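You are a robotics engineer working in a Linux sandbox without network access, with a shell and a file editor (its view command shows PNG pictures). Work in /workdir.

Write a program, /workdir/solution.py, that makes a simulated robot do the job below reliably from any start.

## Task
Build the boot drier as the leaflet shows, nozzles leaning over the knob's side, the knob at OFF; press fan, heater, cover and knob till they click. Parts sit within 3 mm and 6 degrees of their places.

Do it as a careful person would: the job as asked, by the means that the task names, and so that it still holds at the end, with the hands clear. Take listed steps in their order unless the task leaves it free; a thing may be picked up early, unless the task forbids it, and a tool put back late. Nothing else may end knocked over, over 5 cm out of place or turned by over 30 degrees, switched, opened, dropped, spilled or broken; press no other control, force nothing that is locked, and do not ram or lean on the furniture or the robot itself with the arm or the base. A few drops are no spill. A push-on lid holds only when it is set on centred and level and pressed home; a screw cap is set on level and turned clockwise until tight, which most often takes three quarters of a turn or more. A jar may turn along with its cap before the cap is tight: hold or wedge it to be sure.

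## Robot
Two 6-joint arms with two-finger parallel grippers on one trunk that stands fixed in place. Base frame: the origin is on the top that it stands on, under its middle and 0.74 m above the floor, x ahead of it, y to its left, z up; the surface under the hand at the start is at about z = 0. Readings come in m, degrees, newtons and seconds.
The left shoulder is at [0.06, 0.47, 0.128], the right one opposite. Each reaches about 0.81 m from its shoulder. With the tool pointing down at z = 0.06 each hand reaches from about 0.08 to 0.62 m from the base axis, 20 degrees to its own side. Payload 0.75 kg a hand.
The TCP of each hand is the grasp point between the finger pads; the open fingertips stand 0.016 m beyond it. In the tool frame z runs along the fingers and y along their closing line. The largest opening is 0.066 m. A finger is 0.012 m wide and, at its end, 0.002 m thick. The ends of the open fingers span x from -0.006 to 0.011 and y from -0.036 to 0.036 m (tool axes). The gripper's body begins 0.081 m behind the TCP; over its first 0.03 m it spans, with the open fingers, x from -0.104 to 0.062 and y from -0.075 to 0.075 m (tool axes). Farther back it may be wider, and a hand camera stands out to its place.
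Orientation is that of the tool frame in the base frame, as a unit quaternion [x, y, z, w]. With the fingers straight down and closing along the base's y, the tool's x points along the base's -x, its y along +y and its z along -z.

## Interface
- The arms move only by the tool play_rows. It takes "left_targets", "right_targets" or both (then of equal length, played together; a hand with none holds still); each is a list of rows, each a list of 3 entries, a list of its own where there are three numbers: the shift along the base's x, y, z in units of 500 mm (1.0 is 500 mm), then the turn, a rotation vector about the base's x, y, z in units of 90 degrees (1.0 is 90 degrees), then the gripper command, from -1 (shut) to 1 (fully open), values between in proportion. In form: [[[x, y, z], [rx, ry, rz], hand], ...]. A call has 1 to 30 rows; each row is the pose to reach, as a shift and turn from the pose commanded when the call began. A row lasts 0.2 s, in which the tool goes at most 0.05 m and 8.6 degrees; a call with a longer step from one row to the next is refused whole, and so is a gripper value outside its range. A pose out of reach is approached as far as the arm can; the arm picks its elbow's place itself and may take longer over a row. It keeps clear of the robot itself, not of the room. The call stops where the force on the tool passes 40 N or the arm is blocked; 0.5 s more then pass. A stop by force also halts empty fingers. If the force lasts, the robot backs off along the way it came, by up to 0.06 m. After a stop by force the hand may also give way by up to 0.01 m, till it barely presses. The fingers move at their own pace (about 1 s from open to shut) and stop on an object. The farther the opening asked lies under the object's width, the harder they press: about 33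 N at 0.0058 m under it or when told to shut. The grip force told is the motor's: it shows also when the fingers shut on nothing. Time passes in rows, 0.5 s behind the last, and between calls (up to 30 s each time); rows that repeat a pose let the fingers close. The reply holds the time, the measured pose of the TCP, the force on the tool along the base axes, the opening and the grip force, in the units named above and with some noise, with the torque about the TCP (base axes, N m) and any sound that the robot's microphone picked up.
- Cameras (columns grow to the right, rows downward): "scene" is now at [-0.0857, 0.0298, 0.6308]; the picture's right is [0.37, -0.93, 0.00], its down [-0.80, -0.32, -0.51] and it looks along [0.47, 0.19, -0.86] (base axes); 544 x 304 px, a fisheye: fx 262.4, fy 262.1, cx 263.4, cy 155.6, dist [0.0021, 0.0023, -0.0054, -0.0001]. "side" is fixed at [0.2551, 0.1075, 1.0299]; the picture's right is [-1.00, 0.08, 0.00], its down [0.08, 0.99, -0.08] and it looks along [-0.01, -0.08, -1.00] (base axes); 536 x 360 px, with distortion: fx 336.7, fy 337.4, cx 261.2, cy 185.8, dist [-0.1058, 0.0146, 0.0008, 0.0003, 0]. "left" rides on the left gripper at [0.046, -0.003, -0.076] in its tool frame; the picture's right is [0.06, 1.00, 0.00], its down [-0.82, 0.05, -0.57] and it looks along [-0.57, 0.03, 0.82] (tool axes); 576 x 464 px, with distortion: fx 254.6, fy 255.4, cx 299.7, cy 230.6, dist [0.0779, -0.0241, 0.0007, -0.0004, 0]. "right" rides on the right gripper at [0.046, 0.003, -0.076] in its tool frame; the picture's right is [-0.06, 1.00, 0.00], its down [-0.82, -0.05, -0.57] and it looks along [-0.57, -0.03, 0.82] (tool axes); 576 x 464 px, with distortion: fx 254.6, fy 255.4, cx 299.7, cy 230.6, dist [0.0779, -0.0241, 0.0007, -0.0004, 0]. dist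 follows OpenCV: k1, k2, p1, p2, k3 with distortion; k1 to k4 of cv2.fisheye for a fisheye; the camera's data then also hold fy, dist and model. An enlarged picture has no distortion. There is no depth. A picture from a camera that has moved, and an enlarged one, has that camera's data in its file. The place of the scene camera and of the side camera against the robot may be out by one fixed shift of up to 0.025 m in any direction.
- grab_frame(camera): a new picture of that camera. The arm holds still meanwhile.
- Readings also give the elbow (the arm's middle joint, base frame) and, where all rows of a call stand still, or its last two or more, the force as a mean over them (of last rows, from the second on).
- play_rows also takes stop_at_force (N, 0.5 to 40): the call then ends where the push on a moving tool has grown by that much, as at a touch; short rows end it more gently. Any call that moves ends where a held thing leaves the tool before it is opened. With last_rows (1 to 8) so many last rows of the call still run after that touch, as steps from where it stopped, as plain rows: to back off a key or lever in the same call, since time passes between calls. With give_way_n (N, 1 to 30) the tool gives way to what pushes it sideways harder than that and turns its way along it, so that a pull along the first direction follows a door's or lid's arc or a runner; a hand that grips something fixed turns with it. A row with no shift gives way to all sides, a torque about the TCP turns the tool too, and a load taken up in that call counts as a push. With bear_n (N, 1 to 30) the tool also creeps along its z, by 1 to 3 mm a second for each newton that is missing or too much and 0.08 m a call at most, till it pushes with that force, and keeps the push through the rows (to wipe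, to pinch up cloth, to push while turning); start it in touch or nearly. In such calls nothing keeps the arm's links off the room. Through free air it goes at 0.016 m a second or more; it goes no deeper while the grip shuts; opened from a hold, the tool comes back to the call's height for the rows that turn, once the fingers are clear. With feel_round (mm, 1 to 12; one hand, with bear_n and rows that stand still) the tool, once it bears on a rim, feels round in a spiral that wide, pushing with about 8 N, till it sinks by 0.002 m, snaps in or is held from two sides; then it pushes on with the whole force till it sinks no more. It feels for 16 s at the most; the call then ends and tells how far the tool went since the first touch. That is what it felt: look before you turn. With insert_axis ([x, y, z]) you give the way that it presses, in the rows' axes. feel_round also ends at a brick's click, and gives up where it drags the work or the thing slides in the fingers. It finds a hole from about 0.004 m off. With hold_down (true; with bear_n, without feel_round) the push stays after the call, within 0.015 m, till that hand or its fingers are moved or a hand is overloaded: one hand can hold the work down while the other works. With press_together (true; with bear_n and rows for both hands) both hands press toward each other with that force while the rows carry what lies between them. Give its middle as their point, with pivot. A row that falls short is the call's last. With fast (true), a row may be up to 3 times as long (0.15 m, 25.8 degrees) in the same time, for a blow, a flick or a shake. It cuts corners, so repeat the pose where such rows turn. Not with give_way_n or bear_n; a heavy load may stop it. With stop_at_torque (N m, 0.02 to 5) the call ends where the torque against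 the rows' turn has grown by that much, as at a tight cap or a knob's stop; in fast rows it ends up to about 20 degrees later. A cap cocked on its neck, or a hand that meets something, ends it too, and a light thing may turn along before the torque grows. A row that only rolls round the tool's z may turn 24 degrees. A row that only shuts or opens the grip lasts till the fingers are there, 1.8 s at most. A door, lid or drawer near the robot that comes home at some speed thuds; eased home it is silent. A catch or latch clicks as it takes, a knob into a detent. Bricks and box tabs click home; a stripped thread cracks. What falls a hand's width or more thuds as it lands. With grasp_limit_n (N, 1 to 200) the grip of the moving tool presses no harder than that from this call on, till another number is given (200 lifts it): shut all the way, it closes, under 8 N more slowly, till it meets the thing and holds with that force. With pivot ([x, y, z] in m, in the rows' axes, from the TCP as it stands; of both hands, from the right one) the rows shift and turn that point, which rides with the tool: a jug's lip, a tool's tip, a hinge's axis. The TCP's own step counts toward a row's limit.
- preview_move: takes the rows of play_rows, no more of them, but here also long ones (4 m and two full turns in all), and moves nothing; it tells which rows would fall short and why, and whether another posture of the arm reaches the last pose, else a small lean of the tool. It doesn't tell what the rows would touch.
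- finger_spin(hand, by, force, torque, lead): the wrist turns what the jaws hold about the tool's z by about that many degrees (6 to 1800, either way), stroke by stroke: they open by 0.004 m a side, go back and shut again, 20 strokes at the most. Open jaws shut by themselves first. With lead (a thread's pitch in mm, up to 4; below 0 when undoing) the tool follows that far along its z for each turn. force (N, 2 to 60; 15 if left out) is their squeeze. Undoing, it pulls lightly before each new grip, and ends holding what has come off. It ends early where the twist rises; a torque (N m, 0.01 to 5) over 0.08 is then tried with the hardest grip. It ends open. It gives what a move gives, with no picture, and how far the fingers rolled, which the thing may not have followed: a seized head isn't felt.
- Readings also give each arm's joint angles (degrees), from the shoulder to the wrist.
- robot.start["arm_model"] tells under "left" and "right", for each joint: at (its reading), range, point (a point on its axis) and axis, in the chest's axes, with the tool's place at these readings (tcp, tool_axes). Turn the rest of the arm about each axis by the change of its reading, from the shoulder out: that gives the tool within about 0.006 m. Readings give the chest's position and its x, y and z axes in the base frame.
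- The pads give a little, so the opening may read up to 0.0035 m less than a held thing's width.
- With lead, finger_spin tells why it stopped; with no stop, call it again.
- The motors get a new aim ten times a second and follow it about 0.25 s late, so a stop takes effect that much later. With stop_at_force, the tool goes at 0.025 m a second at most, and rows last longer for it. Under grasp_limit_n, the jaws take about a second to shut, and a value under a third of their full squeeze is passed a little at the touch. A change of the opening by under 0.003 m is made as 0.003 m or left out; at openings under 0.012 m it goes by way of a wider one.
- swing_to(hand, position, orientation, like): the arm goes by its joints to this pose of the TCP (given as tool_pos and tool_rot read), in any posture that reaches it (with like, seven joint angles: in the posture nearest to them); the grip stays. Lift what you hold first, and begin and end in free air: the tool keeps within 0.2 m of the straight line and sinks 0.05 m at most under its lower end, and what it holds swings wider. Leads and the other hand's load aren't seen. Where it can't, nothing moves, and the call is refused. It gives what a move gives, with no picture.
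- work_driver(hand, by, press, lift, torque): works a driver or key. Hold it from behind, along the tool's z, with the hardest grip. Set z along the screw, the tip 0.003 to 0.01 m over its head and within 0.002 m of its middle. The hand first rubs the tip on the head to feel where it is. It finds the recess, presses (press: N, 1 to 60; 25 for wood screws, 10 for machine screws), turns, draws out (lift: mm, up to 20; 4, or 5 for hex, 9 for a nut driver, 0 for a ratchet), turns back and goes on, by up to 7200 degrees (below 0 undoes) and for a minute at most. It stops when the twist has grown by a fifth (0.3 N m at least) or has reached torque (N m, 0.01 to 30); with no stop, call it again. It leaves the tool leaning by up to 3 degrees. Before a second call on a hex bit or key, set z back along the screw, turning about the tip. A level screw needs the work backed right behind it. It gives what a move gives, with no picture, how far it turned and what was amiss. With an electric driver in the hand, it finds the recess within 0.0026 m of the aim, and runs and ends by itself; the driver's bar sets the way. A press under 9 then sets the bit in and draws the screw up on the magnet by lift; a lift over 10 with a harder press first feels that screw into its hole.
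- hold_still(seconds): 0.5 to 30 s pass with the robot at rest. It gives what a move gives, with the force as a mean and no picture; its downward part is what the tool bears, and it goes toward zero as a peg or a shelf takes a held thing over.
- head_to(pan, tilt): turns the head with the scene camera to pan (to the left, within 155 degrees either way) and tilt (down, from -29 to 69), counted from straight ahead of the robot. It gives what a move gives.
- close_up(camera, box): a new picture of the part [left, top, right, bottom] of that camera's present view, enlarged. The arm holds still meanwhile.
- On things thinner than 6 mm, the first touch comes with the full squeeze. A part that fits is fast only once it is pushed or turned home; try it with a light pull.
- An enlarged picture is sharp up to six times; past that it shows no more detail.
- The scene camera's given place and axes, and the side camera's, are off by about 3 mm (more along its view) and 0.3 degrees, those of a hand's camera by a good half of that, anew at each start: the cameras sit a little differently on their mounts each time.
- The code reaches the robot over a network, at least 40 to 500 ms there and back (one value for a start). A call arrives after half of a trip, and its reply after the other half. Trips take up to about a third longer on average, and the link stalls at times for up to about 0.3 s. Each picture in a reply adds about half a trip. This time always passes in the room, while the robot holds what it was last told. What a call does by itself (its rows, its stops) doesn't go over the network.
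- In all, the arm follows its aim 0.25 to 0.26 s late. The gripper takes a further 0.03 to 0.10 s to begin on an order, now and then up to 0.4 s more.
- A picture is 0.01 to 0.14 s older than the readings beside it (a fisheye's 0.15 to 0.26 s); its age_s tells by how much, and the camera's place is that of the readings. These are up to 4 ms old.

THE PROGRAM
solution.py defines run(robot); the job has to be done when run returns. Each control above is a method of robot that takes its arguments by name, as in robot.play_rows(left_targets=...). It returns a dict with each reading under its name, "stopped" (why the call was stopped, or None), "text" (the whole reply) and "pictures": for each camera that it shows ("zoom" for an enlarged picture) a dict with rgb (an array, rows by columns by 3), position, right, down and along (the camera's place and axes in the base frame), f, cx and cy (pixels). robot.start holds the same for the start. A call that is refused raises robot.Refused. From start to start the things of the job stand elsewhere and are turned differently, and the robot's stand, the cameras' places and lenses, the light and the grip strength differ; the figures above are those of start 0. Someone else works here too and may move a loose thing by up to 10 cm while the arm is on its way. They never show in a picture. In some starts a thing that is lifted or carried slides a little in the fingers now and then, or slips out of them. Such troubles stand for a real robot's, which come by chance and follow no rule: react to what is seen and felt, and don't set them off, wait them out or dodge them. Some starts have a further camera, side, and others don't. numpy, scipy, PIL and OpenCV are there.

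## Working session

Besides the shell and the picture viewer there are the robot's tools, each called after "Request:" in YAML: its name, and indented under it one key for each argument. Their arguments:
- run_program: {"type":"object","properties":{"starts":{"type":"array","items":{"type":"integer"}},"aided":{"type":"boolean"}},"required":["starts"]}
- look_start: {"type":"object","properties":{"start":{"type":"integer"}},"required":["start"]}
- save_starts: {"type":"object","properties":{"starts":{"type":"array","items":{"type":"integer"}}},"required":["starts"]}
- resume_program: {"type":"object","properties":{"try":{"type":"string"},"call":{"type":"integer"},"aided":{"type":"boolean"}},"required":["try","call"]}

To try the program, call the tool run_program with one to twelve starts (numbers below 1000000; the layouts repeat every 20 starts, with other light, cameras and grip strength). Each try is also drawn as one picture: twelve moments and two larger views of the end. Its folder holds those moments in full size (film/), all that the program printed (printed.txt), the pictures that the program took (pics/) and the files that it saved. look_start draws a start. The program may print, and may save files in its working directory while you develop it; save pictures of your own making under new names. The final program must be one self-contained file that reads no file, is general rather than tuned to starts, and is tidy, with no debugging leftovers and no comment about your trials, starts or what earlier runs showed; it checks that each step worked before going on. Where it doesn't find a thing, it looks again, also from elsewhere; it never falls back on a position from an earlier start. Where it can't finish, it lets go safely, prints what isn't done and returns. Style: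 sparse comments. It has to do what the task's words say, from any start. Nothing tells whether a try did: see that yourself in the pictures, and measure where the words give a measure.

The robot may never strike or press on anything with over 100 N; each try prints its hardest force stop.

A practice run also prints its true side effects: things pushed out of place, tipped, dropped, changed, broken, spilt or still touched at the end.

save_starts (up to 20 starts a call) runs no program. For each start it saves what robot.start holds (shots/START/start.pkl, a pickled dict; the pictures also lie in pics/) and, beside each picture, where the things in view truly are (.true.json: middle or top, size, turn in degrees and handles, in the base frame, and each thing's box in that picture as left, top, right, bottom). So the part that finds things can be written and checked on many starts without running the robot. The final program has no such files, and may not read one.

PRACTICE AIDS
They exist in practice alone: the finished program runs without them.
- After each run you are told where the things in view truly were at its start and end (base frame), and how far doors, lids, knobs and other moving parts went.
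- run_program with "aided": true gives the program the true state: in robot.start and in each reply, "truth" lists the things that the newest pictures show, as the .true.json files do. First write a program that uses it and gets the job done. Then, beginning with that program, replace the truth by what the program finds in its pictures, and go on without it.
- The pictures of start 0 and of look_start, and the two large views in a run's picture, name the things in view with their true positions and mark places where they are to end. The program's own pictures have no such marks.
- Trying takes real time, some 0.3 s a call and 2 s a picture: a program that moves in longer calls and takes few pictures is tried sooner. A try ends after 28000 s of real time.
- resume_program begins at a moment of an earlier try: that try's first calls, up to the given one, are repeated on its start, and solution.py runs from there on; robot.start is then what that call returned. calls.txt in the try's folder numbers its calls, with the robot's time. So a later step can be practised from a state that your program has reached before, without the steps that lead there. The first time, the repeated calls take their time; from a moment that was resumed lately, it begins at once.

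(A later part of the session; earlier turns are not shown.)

```bash
cd /workdir && cat src/i_job.py
```

```text
# ---------------------------------------------------------------- the job

NUDGES = np.diag([4 * MM, 4 * MM, 0, 0, 0, 3])[[0, 1, 5]]
ROCKING = np.r_[NUDGES, np.diag([0, 0, 1 * MM, 0.8, 0.8, 0])[2:5]]
MISFITS = np.diag([0, 0, 5 * MM, 3, 3, 0])[2:5]
GENTLE, LIGHT, FIRM = 7, 11, 33  # N
SURVEY_POSES = ((230, 190, 25, 0), (260, 90, 70, 12), (330, 250, -10, -12))  # x, y, heading, lean


class Seat:
    """A place in the case or in the part of another seat, with the heights above it of its mouth and of free air.

    A part that snaps in has a crown, the height at which it can be pressed."""

    def __init__(self, parts, on, place, entry, rise, crown=0):
        self.parts, self.on, self.local = parts, on, at(*place)
        self.entry, self.rise, self.crown = entry * MM, rise * MM, crown * MM
        self.part, self.approach, self.jammed, self.snapped, self.presses = None, None, False, False, 0

    @property
    def host(self):
        return self.on.part if isinstance(self.on, Seat) else self.on

    @property
    def T(self):
        return self.host.T @ self.local

    def holds(self, shift, degrees):
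        """Whether a part sits here, within so many mm and degrees."""
        if self.part is None:
            return False
        middle = pose(p=self.part.kind.shape.middle)
        return not differ(self.local @ middle, self.part.local @ middle, shift, degrees)

    @property
    def done(self):
        return self.snapped if self.crown else self.holds(2.4, 4.5)

    def vacate(self):
        if self.part:
            self.part.attach(None)
        self.part, self.snapped, self.presses = None, False, 0


class Builder(World):
    def __init__(self, robot):
        super().__init__(robot)
        self.arms, self.shunned = [Arm(self, 'left', 1), Arm(self, 'right', -1)], []
        cover = Seat([self.cover], self.case, (0, 0, 47.8), 7.2, 35, 26.8)
        tubes = [Seat(self.tubes, cover, (x, 0, 10.2), 22.3, 42) for x in (-60, 60)]
        self.seats = [Seat([self.filter], self.case, (-72, 0, 12), 16, 56),
                      Seat([self.fan], self.case, (-8, 0, 18), 17, 52, 29),
                      Seat([self.heater], self.case, (62, 0, 11.5), 12.5, 58, 34),
                      cover, *tubes, *[Seat(self.nozzles, tube, (0, 0, 90), 20, 45) for tube in tubes],
                      Seat([self.knob], self.case, (60, -70, 34.2), 9.8, 31, 18)]

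    def loose(self):
        return [thing for thing in (self.case, *self.parts) if thing.parent is None]

    def observe_build(self, views):
        return self.observe(views, self.case, moves=ROCKING, company=[seat.part for seat in self.seats if seat.part])

    def travel(self, arm, q, space=-3 * MM):
        if arm.strain(q) == np.inf:
            raise NoWay('out of reach')
        room = Room([(t.kind, t.T) for t in self.things if t.known and t is not arm.held])
        arm.swing(route(arm, room, q, space))

    def park(self, *arms):
        for arm in arms:
            if not arm.parked:
                self.travel(arm, arm.home)

    def glance(self, thing):
        return [self.zoom(thing.middle, 1.3 * thing.kind.shape.radius)]

    def survey(self):
        """Finds every loose thing with the head camera and checks the seated ones, the arms out of its way."""
        self.park(*self.arms)
        for pan in (0, 15, -15):
            self.aim_head(pan)
            views = self.overview()
            if not (self.board.known or self.find_board(views)):
                continue
            self.leaflet.known = self.leaflet.known or self.find_leaflet(views)
            self.case.known = self.case.known and bool(self.observe_build(self.glance(self.case)))
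            for thing in self.loose():
                if thing.known and thing is not self.case:
                    thing.known = self.observe(self.glance(thing), thing, moves=NUDGES) is not False
            for thing in self.loose():
                thing.known = thing.known or self.find(views, thing, self.zoom)
            if all(thing.known for thing in self.loose()):
                break
        if not self.case.known:
            raise Trouble("can't find the case")
        for seat in self.seats:
            if seat.part and self.observe(self.glance(seat.part), seat.part, moves=MISFITS) is False:
                part = seat.part
                if self.find(views, part, self.zoom):
                    seat.vacate()
                part.known = True

    def hover(self, arm):
        """Yields hand-camera views from a few places over the board."""
        self.park(*(other for other in self.arms if other is not arm))
        for x, y, heading, lean in SURVEY_POSES:
            R = rz(-heading * arm.side) @ ry(180 - lean)
            for z in (205, 280):
                try:
                    self.travel(arm, arm.solve(at(x, y * arm.side, z, R)), MARGIN)
                except NoWay:
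                    continue
                yield [arm.look()]
                break

    def take_in(self, views, skip=()):
        """Learns from all that these views show; returns the loose things that aren't where they were."""
        if self.orient(views) is False:
            return []
        things = [t for t in (self.case, *self.parts) if t.known and t not in skip]
        things.sort(key=lambda t: -t.kind.shape.radius / norm(t.middle - views[0].camera[:3, 3]) ** 0.5)
        return [t for t in things if self.observe(views, t) is False and t.parent is None]

    def calibrate(self, arm):
        """The fingers show how the camera sits, and known things how the joint readings are off."""
        arm.grip(WIDEST)
        for views in self.hover(arm):
            self.observe(views, arm.tips)
            self.take_in(views)
        arm.calibrated = bool(self.orient([arm.look()]))
        if not arm.calibrated:
            raise Trouble(f"the {arm.name} camera doesn't see what the head saw")

    def hunt(self, part):
        """Looks for a part with the hand cameras."""
        for arm in self.arms:
            for views in self.hover(arm):
                self.orient(views)
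                if self.find(views, part, arm.look):
                    return
        raise Trouble(f"can't find the {part.name}")

    def pick(self, arm, part, grasp, width):
        """Takes a part, unless it has moved so much that a new plan is due."""
        planned = part.T @ grasp
        arm.grip(approach_opening(width))
        self.travel(arm, arm.solve(shifted(planned, UP * LIFT)))
        views = [arm.look()]
        for thing in self.take_in(views, [part]):
            if norm(thing.middle - part.middle) < 0.1 and self.observe(self.glance(thing), thing) is False:
                raise Trouble(f"the {thing.name} isn't where it was")
        for height in (18 * MM, 3 * MM, 0):
            if not self.observe(views if height > 10 * MM else [arm.look()], part, moves=NUDGES):
                raise Trouble(f"the {part.name} isn't where it was")
            if differ(planned, part.T @ grasp, 10, 12):
                return
            arm.settle(shifted(part.T @ grasp, UP * height), (1.6 if height else 0.8) * MM)
        arm.grip(0)
        if not -5 * MM < arm.gap - width < 3 * MM:
            arm.grip(approach_opening(width))
            raise Trouble(f'missed the {part.name}')
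        arm.held, arm.width = part, width
        error = delta(inv(grasp), inv(arm.tool.T) @ part.T) * [1, 0, 1, 0, 1, 0]
        part.reset(moved(inv(grasp), error), arm.tool, spread(0.4, 0.6))
        part.loosen(arm.slides().T @ arm.slides() / 25)
        arm.glide(shifted(arm.tool.T, UP * 14 * MM), 4 * MM, rest=False)
        arm.glide(shifted(arm.tool.T, UP * (LIFT - 14 * MM)))
        self.check_load(arm, [arm.look()])

    def confirm(self, glances, thing, moves):
        """Looks at a thing from two sides; whether either of them showed it."""
        return any([self.observe(views, thing, moves=moves, witness=other) for views, other in (glances, glances[::-1])])

    def check_load(self, arm, hand, head=None):
        if arm.empty or not self.confirm((hand, head or self.glance(arm.held)), arm.held, arm.slides()):
            raise Trouble(f"the {arm.held.name} isn't in the hand as it was")

    def let_go(self, arm, rise, opening):
        part, arm.held = arm.held, None
        part.attach(None)
        arm.grip(opening)
        arm.glide(shifted(arm.tool.T, UP * rise), 5 * MM)

    def set_down(self, arm, part, T):
        """Puts the held part down, unless it has slid so much that a new plan is due."""
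        grasp = inv(part.local)
        self.travel(arm, arm.solve(shifted(T @ grasp, UP * LIFT)))
        views = [arm.look()]
        self.take_in(views, [part])
        self.check_load(arm, views)
        if differ(grasp, inv(part.local), 4, 6):
            return
        arm.settle(shifted(T @ inv(part.local), UP * 7 * MM), 1.6 * MM)
        arm.bear_down(T @ inv(part.local), UP, -8 * MM, GENTLE)
        self.let_go(arm, LIFT, approach_opening(arm.width))
        level = self.resting(part.kind, self.upright(part.T, part.kind))[0][0]
        part.reset(level, None, spread((2, 2, 0.7), (0.7, 0.7, 2)))
        if not self.observe([arm.look()], part, moves=NUDGES):
            raise Trouble(f"the {part.name} didn't stay where it was put")

    def sight(self, arm, seat, afresh=False):
        """Measures the seat and the held part from the head and from the hand; returns these views."""
        head, hand = [self.zoom(seat.T[:3, 3], 0.13)], [arm.look()]
        if afresh:
            seen = self.observe_build(head)
            self.orient(hand)
            if not (seen or self.observe_build(hand)):
                raise Trouble("the case isn't where it was")
        if arm.held:
            self.check_load(arm, hand, head)
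        hosts = [seat.host]
        while hosts[-1].parent:
            hosts.append(hosts[-1].parent)
        seen = [self.observe(views, host) for views in (head, hand) for host in hosts[::-1]]
        return (hand, head) if afresh or any(seen) else self.sight(arm, seat, True)

    def insert(self, arm, part, seat, twin):
        """Puts the held part in its seat, unless one of them has moved so much that a new plan is due."""
        def goal(height=0, aside=(0, 0, 0)):
            return shifted(seat.T @ pose(p=UP * height) @ twin @ inv(part.local), aside)

        def sink(line, floor, limit):
            arm.bear_down(line, seat.T[:3, 2], floor, limit)
            self.sight(arm, seat, True)
            return (inv(seat.T) @ part.T @ inv(twin))[2, 3]

        grasp, planned, snaps = inv(part.local), seat.T, arm.snaps
        self.travel(arm, arm.solve(goal(seat.rise)))
        self.sight(arm, seat, True)
        across = unit(arm.tool.T[:3, 1] * [1, 1, 0]) * 2 * MM
        along = np.cross(across, UP)
        for aside in (0 * UP, 0 * UP, along, -along, across, -across):
            for gap in (10, 4, 3, 3):
                if differ(planned, seat.T, 15, 10) or differ(grasp, inv(part.local), 4, 6):
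                    return
                arm.glide(goal(seat.entry + gap * MM, aside))
                self.sight(arm, seat)
                if gap < 5 and arm.miss(goal(seat.entry + gap * MM, aside)) < 1.1 * MM:
                    break
            centre = inv(seat.T) @ goal()
            height = sink(goal(0, aside), -3 * MM, LIGHT)
            if height < seat.entry - 3.5 * MM:
                break
        else:
            seat.jammed = True
            raise Trouble(f"the {part.name} won't go in")
        for _ in range(2):
            if arm.snaps == snaps and (seat.crown or height > 1.5 * MM):
                floor = (inv(seat.T) @ arm.tool.T - centre)[2, 3] - height - 5 * MM
                before, height = height, sink(seat.T @ centre, floor, 0.66 * arm.squeeze)
                if before - height < 1 * MM:
                    break
        seat.approach = arm, inv(seat.T) @ arm.tool.T
        self.let_go(arm, seat.rise, release_opening(arm.width))
        seat.part, seat.snapped = part, arm.snaps > snaps
        lift = pose(p=UP * height * (height > 3 * MM and not seat.snapped))
        part.reset(seat.local @ lift, seat.host, spread((0.4, 0.4, 0.7), (0.7, 0.7, 1.5)))
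        self.verify(arm, seat)

    def verify(self, arm, seat):
        part = seat.part
        if not (self.confirm(self.sight(arm, seat, True), part, MISFITS) or seat.snapped):
            seat.vacate()
            raise Trouble(f"the {part.name} isn't in its seat")

    def press(self, seat):
        """Presses a part home with the shut fingertips."""
        def goal(height=0):
            R = (seat.T @ tool)[:3, :3]
            return pose(R, apply(seat.T, UP * (seat.crown + height)) - R @ TIP)

        (arm, tool), seat.presses = seat.approach, seat.presses + 1
        proud, snaps = max((seat.part.local - seat.local)[2, 3], 0), arm.snaps
        arm.grip(0)
        self.travel(arm, arm.solve(goal(proud + 20 * MM)))
        self.sight(arm, seat, True)
        for height in (10 * MM, 5 * MM):
            arm.settle(goal(proud + height))
            self.sight(arm, seat)
        arm.bear_down(goal(), seat.T[:3, 2], -7 * MM, FIRM)
        seat.snapped = arm.snaps > snaps
        arm.glide(goal(seat.rise))
        seat.part.loosen(spread((0.3, 0.3, 2), 1))
        self.verify(arm, seat)

    def fill(self, seat):
        """Brings a part to its seat, by way of other places if it needs another grasp."""
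        def effort(part):
            distance = norm(part.middle - seat.T[:3, 3]) + 0.3 * (tilt_of(part.T) > 45)
            return part.parent not in [arm.tool for arm in self.arms], part.parent is not None, not part.known, distance

        part = min(seat.parts, key=effort)
        if not part.known:
            self.hunt(part)
        for _ in range(14):
            holder = next((arm for arm in self.arms if arm.held), None)
            planner = Planner(self, part, seat, holder)
            k, target, final = planner.plan([] if holder else self.shunned)
            arm, grasp, width = planner.choices[k]
            self.park(*(other for other in self.arms if other is not arm))
            if not holder:
                self.shunned.append(k)
                self.pick(arm, part, grasp, width)
            elif final:
                self.insert(arm, part, seat, inv(seat.T) @ target)
            else:
                self.set_down(arm, part, target)
                self.shunned, seat.jammed = [], seat.jammed and bool(arm.held)
            if seat.part:
                return

    def recover(self):
        """Gets the hands clear, then looks at everything anew."""
        for arm in self.arms:
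            if not arm.parked:
                if arm.tool.T[2, 3] < 0.25:
                    with suppress(Trouble):
                        arm.glide(shifted(arm.tool.T, UP * LIFT))
                arm.anchor()
            if arm.held and arm.empty:
                arm.held.attach(None)
                arm.held.known, arm.held = False, None
        self.survey()

    def persist(self, done, step, tries=12):
        """Repeats a step till it is done, and recovers after any trouble."""
        troubled = False
        for _ in range(tries):
            try:
                if troubled:
                    self.recover()
                troubled = False
                if done():
                    return True
                step()
            except Trouble as trouble:
                print('Trouble:', trouble)
                troubled = True
        return done()

    def prepare(self):
        if not self.case.known:
            for arm in self.arms:
                arm.anchor()
                arm.swing([arm.home])
            self.survey()
        for arm in self.arms:
            if not arm.calibrated:
                self.calibrate(arm)

    def advance(self, seat):
        if seat.crown and seat.presses < 2 and seat.holds(seat.entry / MM - 2, 15):
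            self.press(seat)
        else:
            seat.vacate()
            self.fill(seat)

    def build(self):
        if not self.persist(lambda: all(arm.calibrated for arm in self.arms), self.prepare, 3):
            return
        for _ in range(3):
            for seat in self.seats:
                self.shunned = []
                if not self.persist(lambda: seat.done, partial(self.advance, seat)) and not seat.holds(3, 6):
                    return
            with suppress(Trouble):
                self.survey()
            if all(seat.done for seat in self.seats):
                return

    def stand_down(self):
        """Sets down what is still held and takes the hands away."""
        for arm in self.arms:
            self.persist(lambda: not arm.held,
                         lambda: self.set_down(arm, arm.held, Planner(self, arm.held, None, arm).shelve()), 3)
        self.persist(lambda: all(arm.parked for arm in self.arms), lambda: self.park(*self.arms), 3)


def run(robot):
    builder = Builder(robot)
    builder.build()
    builder.stand_down()
    missing = [seat.parts[0].name for seat in builder.seats if not seat.done]
    print('Not done: ' + ', '.join(missing) if missing else 'The boot drier is built.')
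```

```bash
cd /workdir && cat src/a_geom.py src/f_world.py src/h_plan.py
```

```text
from contextlib import suppress
from functools import partial

import cv2
import numpy as np
from scipy.spatial.transform import Rotation

MM = 0.001
EYE = np.eye(4)
UP = np.array([0, 0, 1.0])
inv, norm = np.linalg.inv, np.linalg.norm


# ---------------------------------------------------------------- geometry

def turn(vector):
    return cv2.Rodrigues(np.radians(np.array(vector, float)))[0]


def spin(axis, degrees):
    a, i, j = np.radians(degrees), (axis + 1) % 3, (axis + 2) % 3
    R = np.zeros(np.shape(a) + (3, 3))
    R[..., axis, axis] = 1
    R[..., i, i] = R[..., j, j] = np.cos(a)
    R[..., j, i], R[..., i, j] = np.sin(a), -np.sin(a)
    return R


rx, ry, rz = (partial(spin, axis) for axis in range(3))


def pose(R=np.eye(3), p=(0, 0, 0)):
    T = np.zeros(np.broadcast_shapes(R.shape[:-2], np.shape(p)[:-1]) + (4, 4))
    T[..., :3, :3], T[..., :3, 3], T[..., 3, 3] = R, p, 1
    return T


def at(x, y, z, R=np.eye(3)):
    return pose(R, np.array([x, y, z]) * MM)


def apply(T, points):
    if T.ndim == 2:
        return points @ T[:3, :3].T + T[:3, 3]
    return points @ T[:, :3, :3].transpose(0, 2, 1) + T[:, None, :3, 3]


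def rotvec(R):
    return Rotation.from_matrix(R[:3, :3]).as_rotvec(degrees=True)


def unit(v):
    return v / np.maximum(norm(v, axis=-1, keepdims=True), 1e-12)


def shifted(T, d):
    return pose(T[..., :3, :3], T[..., :3, 3] + d)


def delta(A, B):
    """Shift (m) and turn (degrees) that take pose A to pose B."""
    return np.r_[B[:3, 3] - A[:3, 3], rotvec(B[:3, :3] @ A[:3, :3].T)]


def differ(A, B, shift, degrees):
    d = delta(A, B)
    return norm(d[:3]) > shift * MM or norm(d[3:]) > degrees


def moved(T, d):
    return pose(turn(d[3:]) @ T[:3, :3], T[:3, 3] + d[:3])


def tilt_of(T):
    return np.degrees(np.arccos(np.clip(T[..., 2, 2], -1, 1)))


def yaw_of(T):
    return np.degrees(np.arctan2(T[1, 0] - T[0, 1], T[0, 0] + T[1, 1]))


# ---------------------------------------------------------------- finding things

BOARD_TOP = 6 * MM
MODEL_ERROR, GROUP_ERROR = spread(0.15, 0.1), spread(1.0, 0.3)
FAINT, SEEN, CLEAR = 0.22, 0.3, 0.65  # shares of an outline that match
VISIBLE = 20  # pixels of outline


class Trouble(Exception):
    pass


class NoWay(Trouble):
    pass


def camera_pose(picture):
    u, _, v = np.linalg.svd(np.c_[picture['right'], picture['down'], picture['along']])
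    return pose(u @ v, picture['position'])


def pointer_error(view, T):
    """By how many degrees the knob's red mark is turned from where this pose has it."""
    angles = np.arange(-180, 180, 2)
    points = apply(pose(rz(angles)), np.array([(-r, 0, 18.4) for r in range(6, 13)]) * MM)
    logs = np.log(view.sample(view.project(points @ T[:3, :3].T + T[:3, 3]), 1.0) + 8)
    red = (logs[..., 0] - logs[..., 1]).mean(1)
    red -= np.median(red)
    if red.max() < 0.15 or (red > 0.5 * red.max()).mean() > 0.12 or (view.camera - T)[:3, 3] @ T[:3, 2] < 0:
        return 0
    return np.degrees(np.angle(np.maximum(red - 0.5 * red.max(), 0) @ np.exp(1j * np.radians(angles))))


class World:
    """The things on the table, and the head camera that finds them."""

    def __init__(self, robot):
        self.robot, self.belief, self.arms = robot, Belief(), []
        self.eye = Frame(self.belief, covariance=spread(12, 0.3))
        thing = partial(Thing, self.belief)
        self.board, self.leaflet = thing('board', make_board()), thing('leaflet', make_leaflet())
        self.stand = thing('stand', make_stand(), at(70, 165, 0), self.board, spread((1, 1, 0.1), 0.3))
        self.case, self.cover = thing('case', make_case()), thing('cover', make_cover())
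        self.filter, self.heater = thing('filter', make_filter()), thing('heater', make_heater())
        self.fan, self.knob = thing('fan', make_fan()), thing('knob', make_knob())
        tube, nozzle, base = make_tube(), make_nozzle(), make_column(115, 70, 130, 106)
        self.tubes = [thing('tube', tube) for _ in range(2)]
        self.nozzles = [thing('nozzle', nozzle) for _ in range(2)]
        self.parts = [self.cover, *self.tubes, self.filter, self.heater, self.fan, *self.nozzles, self.knob]
        self.columns = [thing('post', make_column(50, 42, 450, 44), EYE),
                        thing('base', base, at(60, 470, 0)), thing('base', base, at(60, -470, 0))]
        self.things = [self.board, self.leaflet, self.stand, self.case, *self.parts, *self.columns]
        self.lens, self.balance = None, 0

    def aim_head(self, pan=0, tilt=62):
        self.robot.head_to(pan=pan, tilt=tilt)
        self.robot.hold_still(seconds=0.5)
        error = delta(camera_pose(self.lens), self.eye.T) if self.lens else np.zeros(6)
        self.eye.loosen(spread(1, 0.2) if self.lens else 0)
        self.lens = self.robot.grab_frame(camera='scene')['pictures']['scene']
        self.eye.local = moved(camera_pose(self.lens), error)
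        self.belief.refresh()

    def zoom(self, point, radius):
        """An enlarged head-camera picture of what lies within the radius of a point."""
        lens, p = self.lens, apply(inv(self.eye.T), np.array(point, float))
        centre = lens['f'] * np.arctan2(norm(p[:2]), p[2]) * unit(p[:2]) + [lens['cx'], lens['cy']]
        size = np.array(lens['rgb'].shape[1::-1])
        half = np.clip(lens['f'] * radius / norm(p), 45, size[1] / 2)
        centre = np.clip(centre, half, size - half)
        box = np.r_[centre - half, centre + half].astype(int).tolist()
        return View(self.robot.close_up(camera='scene', box=box)['pictures']['zoom'], self.eye)

    def overview(self):
        return [self.zoom((0.27, y, 0), 0.26) for y in (0.225, -0.205)]

    def around(self, *things):
        """Everything else that may show beside or in front of these things."""
        scene = [(t.kind.shape, t.T) for t in self.things if t.known and t not in things]
        return scene + [piece for arm in self.arms if arm.tips not in things for piece in arm.pieces()]

    def expect(self, thing, view):
        """How a view measures a thing; its distance is told by its size, which is known only so well."""
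        H, S = self.belief.between(thing, view.frame, thing.T[:3, 3])
        depth = np.r_[thing.middle - view.camera[:3, 3], 0, 0, 0] * 0.15 * MM / thing.kind.shape.radius
        return H, S + MODEL_ERROR + np.outer(depth, depth)

    def observe(self, views, thing, start=None, moves=(), company=(), witness=()):
        """Fits a thing near where it is expected and learns from that; None if it is out of sight.

        Moves are shifts and turns, in its parent's axes, that it may have made unnoticed; the witness,
        views from elsewhere, has a say in whether it did.
        Things in its company are fitted as one piece with it, which is less exact but hard to mistake."""
        def backing(fit):
            return fit.support + sum(Fit([view], shape, fit.T, others, (fit.T, self.expect(thing, view)[1] + fit.covariance),
                                         (6, 4.5, 3, 2.5, 2, 1.5)).support for view in witness)

        T, others = thing.T, self.around(thing, *company)
        shape = merge([(t.kind.shape, inv(T) @ t.T) for t in (thing, *company)])
        outlines = [(o.evidence(), o) for view in views for o in [Outline(view, shape, T, others, 150)]]
        outlines = [o for evidence, o in sorted(outlines, key=lambda pair: -pair[0]) if evidence > VISIBLE]
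        if not outlines:
            return None
        views, moves = [o.view for o in outlines], np.reshape(moves, (-1, 6))
        thing.loosen(moves.T @ moves / 400)
        H, S = self.expect(thing, views[0])
        S = S + GROUP_ERROR * bool(company)
        J = outlines[0].jacobian(T)
        given = start is not None
        blur = 1.0 if given else np.sqrt(((J @ S) * J).sum(1).mean())
        if blur > 4:
            depth = np.median(views[0].local(apply(T, outlines[0].points))[:, 2])
            errors = np.random.default_rng(0).multivariate_normal(np.zeros(6), S, min(int(blur / 10), 8))
            priors = [(moved(T, d), S) for d in (np.zeros(6), *errors, *-errors)]
            fit = search(views, shape, priors, others, min(4 * blur * depth / views[0].f, 0.06))
            start, blur = fit and fit.T, 1.0
        windows = np.geomspace(max(3, 2.5 * blur), 1.5, 5)
        fit = Fit(views, shape, T if start is None else start, others, (T, S), windows)
        angle = pointer_error(views[0], fit.T) if thing is self.knob and not given else 0
        if abs(angle) > 5:
            twist = np.r_[0, 0, 0, thing.local[:3, 2] * angle]
            thing.loosen(np.outer(twist, twist))
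            return self.observe(views, thing, fit.T @ pose(rz(angle)), moves)
        least = FAINT if len(moves) else SEEN
        if len(moves) and fit.score < CLEAR:
            steps = moves @ np.kron(np.eye(2), thing.base[:3, :3]).T
            rival = self.rival(views, shape, T, others, S, steps)
            if rival.score > max(fit.score + 0.05, SEEN) and backing(rival) > backing(fit) + 2 * VISIBLE:
                thing.loosen(4 * moves.T @ moves + spread(0.3, 0.5))
                fit, S = rival, rival.prior[1]
        if fit.score < least:
            return False
        self.belief.absorb(H, S, delta(T, fit.T), fit.covariance)
        return True

    def rival(self, views, shape, T, others, S, steps):
        """The best fit if a thing has moved by some such steps."""
        prior = T, S + 4 * steps.T @ steps + spread(0.3, 0.5)
        fits = [Fit(views, shape, moved(T, 1.5 * d), others, prior, (10, 7, 4, 2.5), 120)
                for d in (*steps, *-steps, np.zeros(6))]
        if max(fit.score for fit in fits) < CLEAR:
            guesses = [(moved(T, k * d), prior[1]) for d in steps for k in (-5, -2.5, 1, 2.5, 5)]
            fits += filter(None, [search(views, shape, guesses, others, 18 * MM, keep=4)])
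        return Fit(views, shape, max(fits, key=lambda fit: fit.score).T, others, prior, (3, 2.5, 2, 1.5))

    def orient(self, views):
        """Learns where a camera is from all that stands on the table."""
        held = [arm.held for arm in self.arms]
        things = [t for t in (self.stand, self.case, *self.parts) if t.known and t not in held]
        return self.observe(views, self.board, company=things)

    def resting(self, kind, T, doubt=4 * MM):
        """The pose lowered onto board or table, with its covariance; near the board's edge also tipped."""
        corners = apply(T, kind.shape.corners)
        floor = corners[:, 2].min()
        low = corners[corners[:, 2] < floor + 4 * MM]
        spot = apply(inv(self.board.T), low)[:, :2]
        inset = np.array([0.135, 0.35]) - np.abs(spot)
        if inset.min() > doubt or inset.min(1).max() < -doubt:
            return [(shifted(T, UP * (BOARD_TOP * (inset.min() > 0) - floor)), spread((40, 40, 0.5), (0.7, 0.7, 30)))]
        axis = inset.min(0).argmin()
        outward, foot = self.board.T[:3, axis] * np.sign(spot[:, axis].mean()), (low.min(0) + low.max(0)) / 2
        tip = min(np.degrees(1.8 * BOARD_TOP / np.ptp(low @ outward)), 20)
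        tipped = pose(turn(np.cross(UP, outward) * tip), foot * [1, 1, 0] + UP * BOARD_TOP) @ shifted(T, -foot)
        return [(P, spread((40, 40, 2.5), (0.7 * tip, 0.7 * tip, 30)))
                for P in (shifted(T, UP * (BOARD_TOP - floor)), tipped)]

    def upright(self, T, kind):
        """The rest of a kind that is nearest to a pose, at the same place and heading."""
        rest = max(kind.rests, key=lambda r: r[2, :3] @ T[2, :3])
        level = pose(rz(yaw_of(T @ inv(rest)))) @ rest
        return shifted(level, apply(T, kind.shape.middle) - apply(level, kind.shape.middle))

    def mismatch(self, rgb, paint):
        """How unlike a paint these colours are, allowing for shade."""
        d = ((np.log(rgb + 8) - self.balance - paint) @ OPPONENT.T).astype(np.float32)
        d[..., 0] *= np.where(d[..., 0] < 0, 0.25, 0.5)
        return (d * d).sum(-1)

    def painted(self, view, paint):
        """The pixels of a view that look most like this paint."""
        names = ('board', 'table', 'dark', 'white', 'orange', 'red', 'blue', 'teal')
        return np.argmin([self.mismatch(view.smooth(1.0), PAINT[n]) for n in names], 0) == names.index(paint)

    def explained(self, view, shape, T, others):
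        """The share of the disc round a shape whose colours the shape accounts for and nothing else does."""
        centre, line = apply(T, shape.middle), np.linspace(-1, 1, 36)
        grid = np.stack(np.meshgrid(line, line), -1).reshape(-1, 2)
        uv = view.project(centre + grid @ view.camera[:3, :2].T * shape.radius)
        uv = uv[view.inside(uv)]
        if not len(uv):
            return 0
        _, colour, owner = view.cast([(shape, T), *others], uv)
        seen, behind = view.sample(uv[None], 1.0)[0], view.cast([(shape, shifted(T, UP * 9)), *others], uv)[1]
        there, absent = self.mismatch(seen, colour), self.mismatch(seen, behind)
        return ((absent - there) / (absent + there + 0.02))[owner == 0].sum() / len(grid)

    def places(self, view, z):
        return view.on_level(np.stack(np.meshgrid(*map(np.arange, view.size)), -1), z)

    def seeds(self, views, thing):
        """Where the views show most of a thing's paint that no known thing accounts for."""
        kind, found = thing.kind, []
        for view in views:
            places = self.places(view, BOARD_TOP + kind.shape.middle[2])
            mask = self.painted(view, kind.paint) & (np.abs(places[..., :2] - [0.3, 0]) < [0.32, 0.5]).all(-1)
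            mask = mask.astype(np.float32)
            for other in self.things:
                hides = other is self.leaflet or other in self.columns or other.kind is kind
                if other.known and (hides or kind.paint in other.kind.shape.colours):
                    hull = cv2.convexHull(view.project(apply(other.T, other.kind.shape.corners)).astype(np.int32))
                    cv2.fillConvexPoly(mask, hull, 0)
                    cv2.polylines(mask, [hull], True, 0, 5)
            sigma = min(0.45 * kind.shape.radius, 0.04) * view.f / norm(view.on_level(view.c, 0) - view.camera[:3, 3]) * 0.9
            mass = cv2.GaussianBlur(mask, (0, 0), sigma, borderType=cv2.BORDER_CONSTANT)
            rows, columns = np.nonzero((mass == cv2.dilate(mass, np.ones((15, 15)))) & (mass > 0.03))
            found += zip(mass[rows, columns], places[rows, columns])
        chosen = []
        for _, place in sorted(found, key=lambda f: -f[0]):
            if all(norm(place - other) > 0.03 for other in chosen):
                chosen.append(place)
        return chosen[:4]

    def match(self, view, thing, place):
        """The best fit of a thing that rests, in any way, about the line of sight to a place."""
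        kind, fits = thing.kind, []
        pixel, others = view.project(place), self.around(thing)
        ground = [(self.board.kind.shape, self.board.T)]

        def merit(fit):
            return fit.score * self.explained(view, kind.shape, fit.T, others)

        for rest in kind.rests:
            corners = apply(rest, kind.shape.corners)
            centre = view.on_level(pixel, BOARD_TOP + apply(rest, kind.shape.middle)[2])
            step = np.clip(0.45 / norm(corners[:, :2], axis=1).max(), 7, 20)
            poses = [pose(rz(a), centre) @ rest for a in np.arange(0, 360, step)]
            priors = [prior for T in poses for prior in self.resting(kind, T, 12 * MM)]
            fit = search([view], kind.shape, priors, ground, 0.014 + 0.35 * kind.shape.radius, 11, 4, merit)
            if fit:
                prior = min(self.resting(kind, self.upright(fit.T, kind)), key=lambda p: norm(delta(p[0], fit.T)[3:]))
                fit = Fit([view], kind.shape, fit.T, others, prior, (5, 4, 3, 2, 1.5))
                fit.merit = merit(fit) * (1 if rest is kind.rests[0] else 0.85)
                fits.append(fit)
        return max(fits, key=lambda fit: fit.merit, default=None)

    def find(self, views, thing, zoom):
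        thing.known, best = False, None
        for place in self.seeds(views, thing):
            view = zoom(place, 1.3 * thing.kind.shape.radius)
            fit = self.match(view, thing, place)
            if fit and fit.score > SEEN and fit.merit > 0.012 and (best is None or fit.merit > best[0].merit):
                best = fit, view
            if best and best[0].merit > 0.03 and best[0].score > 0.42:
                break
        if best:
            fit, view = best
            thing.reset(fit.prior[0], None, fit.prior[1])
            thing.known = bool(self.observe([view], thing, fit.T))
        return thing.known

    def find_board(self, views):
        places = np.concatenate([self.places(view, BOARD_TOP)[::3, ::3].reshape(-1, 3) for view in views])
        rgb = np.concatenate([view.smooth(1.0)[::3, ::3].reshape(-1, 3) for view in views])
        logs, inside = np.log(rgb + 8), (np.abs(places[:, :2] - [0.3, 0]) < [0.27, 0.45]).all(1)
        table = np.median(logs[inside], axis=0)
        tint = logs - table
        green = inside & (tint[:, 1] - tint[:, 0] > 0.2) & (tint[:, 2] - tint[:, 0] < 0.6) & (tint[:, 1] > -1.1)
        if green.sum() < 500:
            return False
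        self.balance = np.median(logs[green], axis=0) - PAINT['board']
        PAINT['table'] = np.median(logs[inside & (places[:, 0] < 0.14)], axis=0) - self.balance
        centre = np.percentile(places[green], (2, 98), axis=0).mean(0)
        return self.settle(views, self.board, [pose(rz(a), centre) for a in range(-9, 10, 3)],
                           spread((30, 30, 0.1), (0.05, 0.05, 5)), 0.04)

    def find_leaflet(self, views):
        feet = [self.board.T @ at(180, y, -6) for y in range(-150, 151, 50)]
        guesses = [T @ pose(rz(a)) for T in feet for a in (-6, -3, 0, 3, 6)]
        return self.settle(views, self.leaflet, guesses, spread((40, 40, 0.5), (0.3, 1, 5)), 0.03,
                           lambda fit: fit.score * ((inv(self.board.T) @ fit.T)[0, 3] > 0.147))

    def settle(self, views, thing, guesses, covariance, radius, judge=lambda fit: fit.score):
        """Finds a big flat thing from a few guesses."""
        thing.reset(guesses[0], None, covariance)
        S, others = self.expect(thing, views[0])[1], self.around(thing)
        fits = [search(order, thing.kind.shape, [(T, S) for T in guesses], others, radius, 14, 6, judge)
                for order in (views, views[::-1])]
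        fit = max(filter(None, fits), key=judge, default=None)
        thing.known = fit is not None and fit.score > 0.6 * SEEN
        if thing.known:
            thing.reset(fit.prior[0], None, covariance)
            if not self.observe(views, thing, fit.T):
                thing.reset(fit.T, None, covariance)
        return thing.known


# ---------------------------------------------------------------- planning

MARGIN, LIFT = 28 * MM, 45 * MM


def approach_opening(width):
    return min(width + 16 * MM, WIDEST)


def release_opening(width):
    return min(width + 9 * MM, WIDEST)


def closeness(clearance):
    return 5 * np.exp(-clearance / (5 * MM))


class Room:
    """Boxes round things, for the arms to keep clear of."""

    def __init__(self, placed):
        self.into = np.array([inv(T @ pose(p=centre)) for kind, T in placed for centre, _ in kind.blocks])
        self.half = np.concatenate([kind.blocks[:, 1] for kind, _ in placed])

    def distances(self, points, boxes=slice(None)):
        d = np.abs(apply(self.into[boxes], points)) - self.half[boxes, None]
        return norm(np.maximum(d, 0), axis=2) + np.minimum(d.max(2), 0)

    def clearance(self, points, radii):
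        floor, sparse = (points[:, 2] - radii).min(), slice(None, None, -7)
        near = np.flatnonzero(self.distances(points[sparse]).min(1) < 0.15)
        return min(floor, (self.distances(points, near) - radii).min(initial=1))


def route(arm, room, goal, space):
    """Joint-space corners from here to the goal that keep the arm and its load clear."""
    load = np.zeros((0, 3)) if arm.held is None else apply(arm.held.local, arm.held.kind.hull)

    def state(q):
        points, radii = arm.body(q, max(arm.gap, arm.opening))
        T = arm.joints.forward(q + arm.joints.offsets) @ arm.tool.local
        points, radii = np.r_[apply(T, load), points], np.r_[np.zeros(len(load)), radii]
        return room.clearance(points, radii), points

    ends = [state(arm.q), state(goal)]
    if ends[1][0] < space:
        raise NoWay('no room')

    def free(a, b):
        count = int(np.abs((b - a) / [1.5, 1.5, 2, 4, 4, 6]).max()) + 2
        for q in np.linspace(a, b, count)[np.argsort(np.arange(count) % 4, kind='stable')]:
            clearance, points = state(q)
            away = [c - 2 * MM + 0.2 * norm(points - p, axis=1).min() for c, p in ends]
            if clearance < min(MARGIN, *away):
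                return False
        return True

    if free(arm.q, goal):
        return [goal]

    def detour(q, size):
        if random.random() < 0.4:
            return q + size * (random.normal(size=6) * [1, 0, 2, 1, 2, 1] + random.random() * np.array([0, -12, 3, 0, 7, 0]))
        T = arm.joints.forward(q)
        away = random.random() * UP - random.random() * T[:3, 2] + 0.3 * random.normal(size=3)
        return arm.joints.inverse(shifted(T, 0.06 * size * away))

    random, exits = np.random.default_rng(0), ([arm.q], [goal])
    for attempt in range(500):
        end = attempt % 2
        own, other = exits[end], exits[1 - end]
        q = np.clip(detour(own[0], 1 + 0.03 * attempt ** 0.9), LOWEST + 2, HIGHEST - 2)
        if free(own[0], q):
            own.append(q)
            for p in other[:1] + other[:0:-1][:4]:
                if free(p, q):
                    return [c for c in ([p, q] if end else [q, p]) if c is not arm.q and c is not goal] + [goal]
    raise NoWay('no clear way')


class Planner:
    """Chooses arm and grasp for a part, and where to set it down on the way if one grasp won't do."""

    def __init__(self, world, part, seat, holder=None):
        self.world, self.part, self.seat, self.kind = world, part, seat, part.kind
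        self.others = [(t.kind, t.T) for t in world.things if t.known and t is not part]
        self.room = Room(self.others)
        grasps = self.kind.grasps + ([(inv(part.local), holder.width)] if holder else [])
        self.grasps = np.array([grasp for grasp, _ in grasps])
        self.choices = [(arm, *grasp) for arm in world.arms for grasp in grasps]
        self.held = holder and (world.arms.index(holder) + 1) * len(grasps) - 1

    def reach(self, poses, rise, lean):
        """The cost of each choice of arm and grasp at each pose of the part, obstacles aside."""
        tools = poses[:, None] @ self.grasps
        slant = 180 - tilt_of(tools)
        usable = (slant < 100) & ((tools[..., 2, :3] @ HAND[:, :3].T - HAND[:, 3]).min(-1) + tools[..., 2, 3] > 0)
        costs = []
        for arm in self.world.arms:
            low, high = arm.solve(tools[usable]), arm.solve(shifted(tools[usable], UP * rise))
            cost = np.full(usable.shape, np.inf)
            cost[usable] = np.where(np.abs(high - low).max(-1) < 40, arm.strain(low) + arm.strain(high), np.inf) / 2
            costs.append(cost + (slant / lean) ** 2)
        return np.concatenate(costs, 1)

    def cramped(self, rest):
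        """The least crowding of each choice, wherever the part rests this way."""
        itself, costs = Room([(self.kind, rest)]), np.zeros(len(self.grasps))
        for k, (grasp, width) in enumerate(self.kind.grasps):
            points, radii = hand_spheres(approach_opening(width))
            points = apply(rest @ grasp, points)
            least = (points[:, 2] - radii).min()
            rising = (itself.distances(points + UP * height) for height in np.arange(0, LIFT, 12 * MM))
            costs[k] = np.inf if least < 1 * MM or any((d < radii).any() for d in rising) else closeness(least)
        return np.tile(costs, len(self.world.arms))

    def crowding(self, T, k, opening, rise):
        """A cost for how near the arm comes to anything as it rises from the part."""
        arm, grasp, width = self.choices[k]
        itself, least, held = Room([(self.kind, T)]), 1, k == self.held
        for height in (0, rise, *np.arange(10 * MM, rise, 14 * MM)):
            body = arm.body(arm.solve(shifted(T @ grasp, UP * height)), opening(width))
            least = min(least, self.room.clearance(*body))
            if least < 0 if held else least < 1 * MM or (itself.distances(body[0]) - body[1]).min() < 0:
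                return np.inf
        return closeness(least)

    def spots(self, rests):
        """Free, flat places to set the part down, in several headings."""
        board, radius = self.world.board, norm(self.kind.shape.corners[:, :2], axis=1).max()
        grid = np.stack(np.meshgrid(np.arange(0.12, 0.47, 0.02), np.arange(-0.42, 0.43, 0.02), 0.03), -1).reshape(-1, 3)
        inset = (np.array([0.135, 0.35]) - np.abs(apply(inv(board.T), grid)[:, :2])).min(1)
        space = Room([p for p in self.others if p[0] is not board.kind]).distances(grid).min(0) - radius
        worth = np.where((np.abs(inset) > radius + 8 * MM) & (space > 12 * MM), np.minimum(space, 0.09), 0)
        poses, costs = [], []
        while worth.max() > 0 and len(poses) < 26 * 18 * len(rests):
            k = worth.argmax()
            worth[norm(grid - grid[k], axis=1) < 0.065] = 0
            place = np.r_[grid[k, :2], BOARD_TOP * (inset[k] > 0)]
            poses += [pose(rz(a), place) @ rest for a in range(0, 360, 20) for rest in rests]
            pale = self.kind.paint == 'white' and inset[k] < 0
            costs += [4 + 3 * norm(place - self.part.middle) + 2 * np.exp(-space[k] / 0.02) + 2 * pale] * 18 * len(rests)
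        return np.array(poses).reshape(-1, 4, 4), np.array(costs)

    def search(self, rests, shunned):
        seats = np.array([self.seat.T @ twin for twin in self.kind.twins])
        spots, fees = self.spots(rests) if rests else (np.zeros((0, 4, 4)), [])
        poses, first_seat = np.concatenate([[self.part.T], spots, seats]), 1 + len(spots)
        cost = np.r_[self.reach(poses[:first_seat], LIFT, 40), self.reach(seats, self.seat.rise, 22)]
        cost[0] += [3 * shunned.count(k) for k in range(len(self.choices))]
        fees, checked = np.r_[np.inf, fees, np.zeros(len(seats))], set()
        if self.held:
            cost[0], checked = np.where(np.arange(len(self.choices)) == self.held, 0, np.inf), {(0, self.held)}
            cost[first_seat:, self.held] += np.inf if self.seat.jammed else 0
        bare = cost.copy()
        for i, rest in enumerate(rests):
            cost[1 + i:first_seat:len(rests)] += self.cramped(rest)

        def check(legs):
            for place, k in set(legs) - checked:
                opening, rise = (release_opening, self.seat.rise) if place >= first_seat else (approach_opening, LIFT)
                cost[place, k] = bare[place, k] + self.crowding(poses[place], k, opening, rise)
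                checked.add((place, k))

        if rests:
            check((p, k) for p, k in zip(*np.nonzero(cost < np.inf)) if p == 0 or p >= first_seat)
        for _ in range(3000):
            value, stages = np.where(np.arange(len(poses)) < first_seat, np.inf, 0), []
            for _ in range(4 if rests else 1):
                onward = cost + (value + fees)[:, None]
                target = onward.argmin(0)
                total = cost + onward[target, np.arange(len(target))]
                stages.insert(0, (total.argmin(1), target))
                value[:first_seat] = total[:first_seat].min(1)
            if value[0] == np.inf:
                return np.inf, None
            here, legs = 0, []
            for choice, target in stages:
                if here < first_seat:
                    legs += [(here, choice[here]), (target[choice[here]], choice[here])]
                    here = legs[-1][0]
            if checked.issuperset(legs):
                place, k = legs[1]
                return value[0], (k, poses[place], place >= first_seat)
            check(legs)
        return np.inf, None

    def shelve(self):
        """The handiest place to set the held part down."""
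        spots, fees = self.spots(self.kind.rests)
        costs = self.reach(spots, LIFT, 40)[:, self.held] + fees
        for k in np.argsort(costs)[:np.isfinite(costs).sum()]:
            if self.crowding(spots[k], self.held, approach_opening, LIFT) < np.inf:
                return spots[k]
        raise Trouble('no place for the ' + self.part.name)

    def plan(self, shunned):
        """The first leg: the index of a choice, the pose to bring the part to, and whether that is its seat."""
        cost, leg = self.search([], list(shunned))
        if cost > 10:
            cost, leg = self.search(self.kind.rests[:1], list(shunned))
        if leg is None:
            cost, leg = self.search(self.kind.rests, list(shunned))
        if leg is None:
            raise Trouble('no way to hold the ' + self.part.name)
        return leg
```

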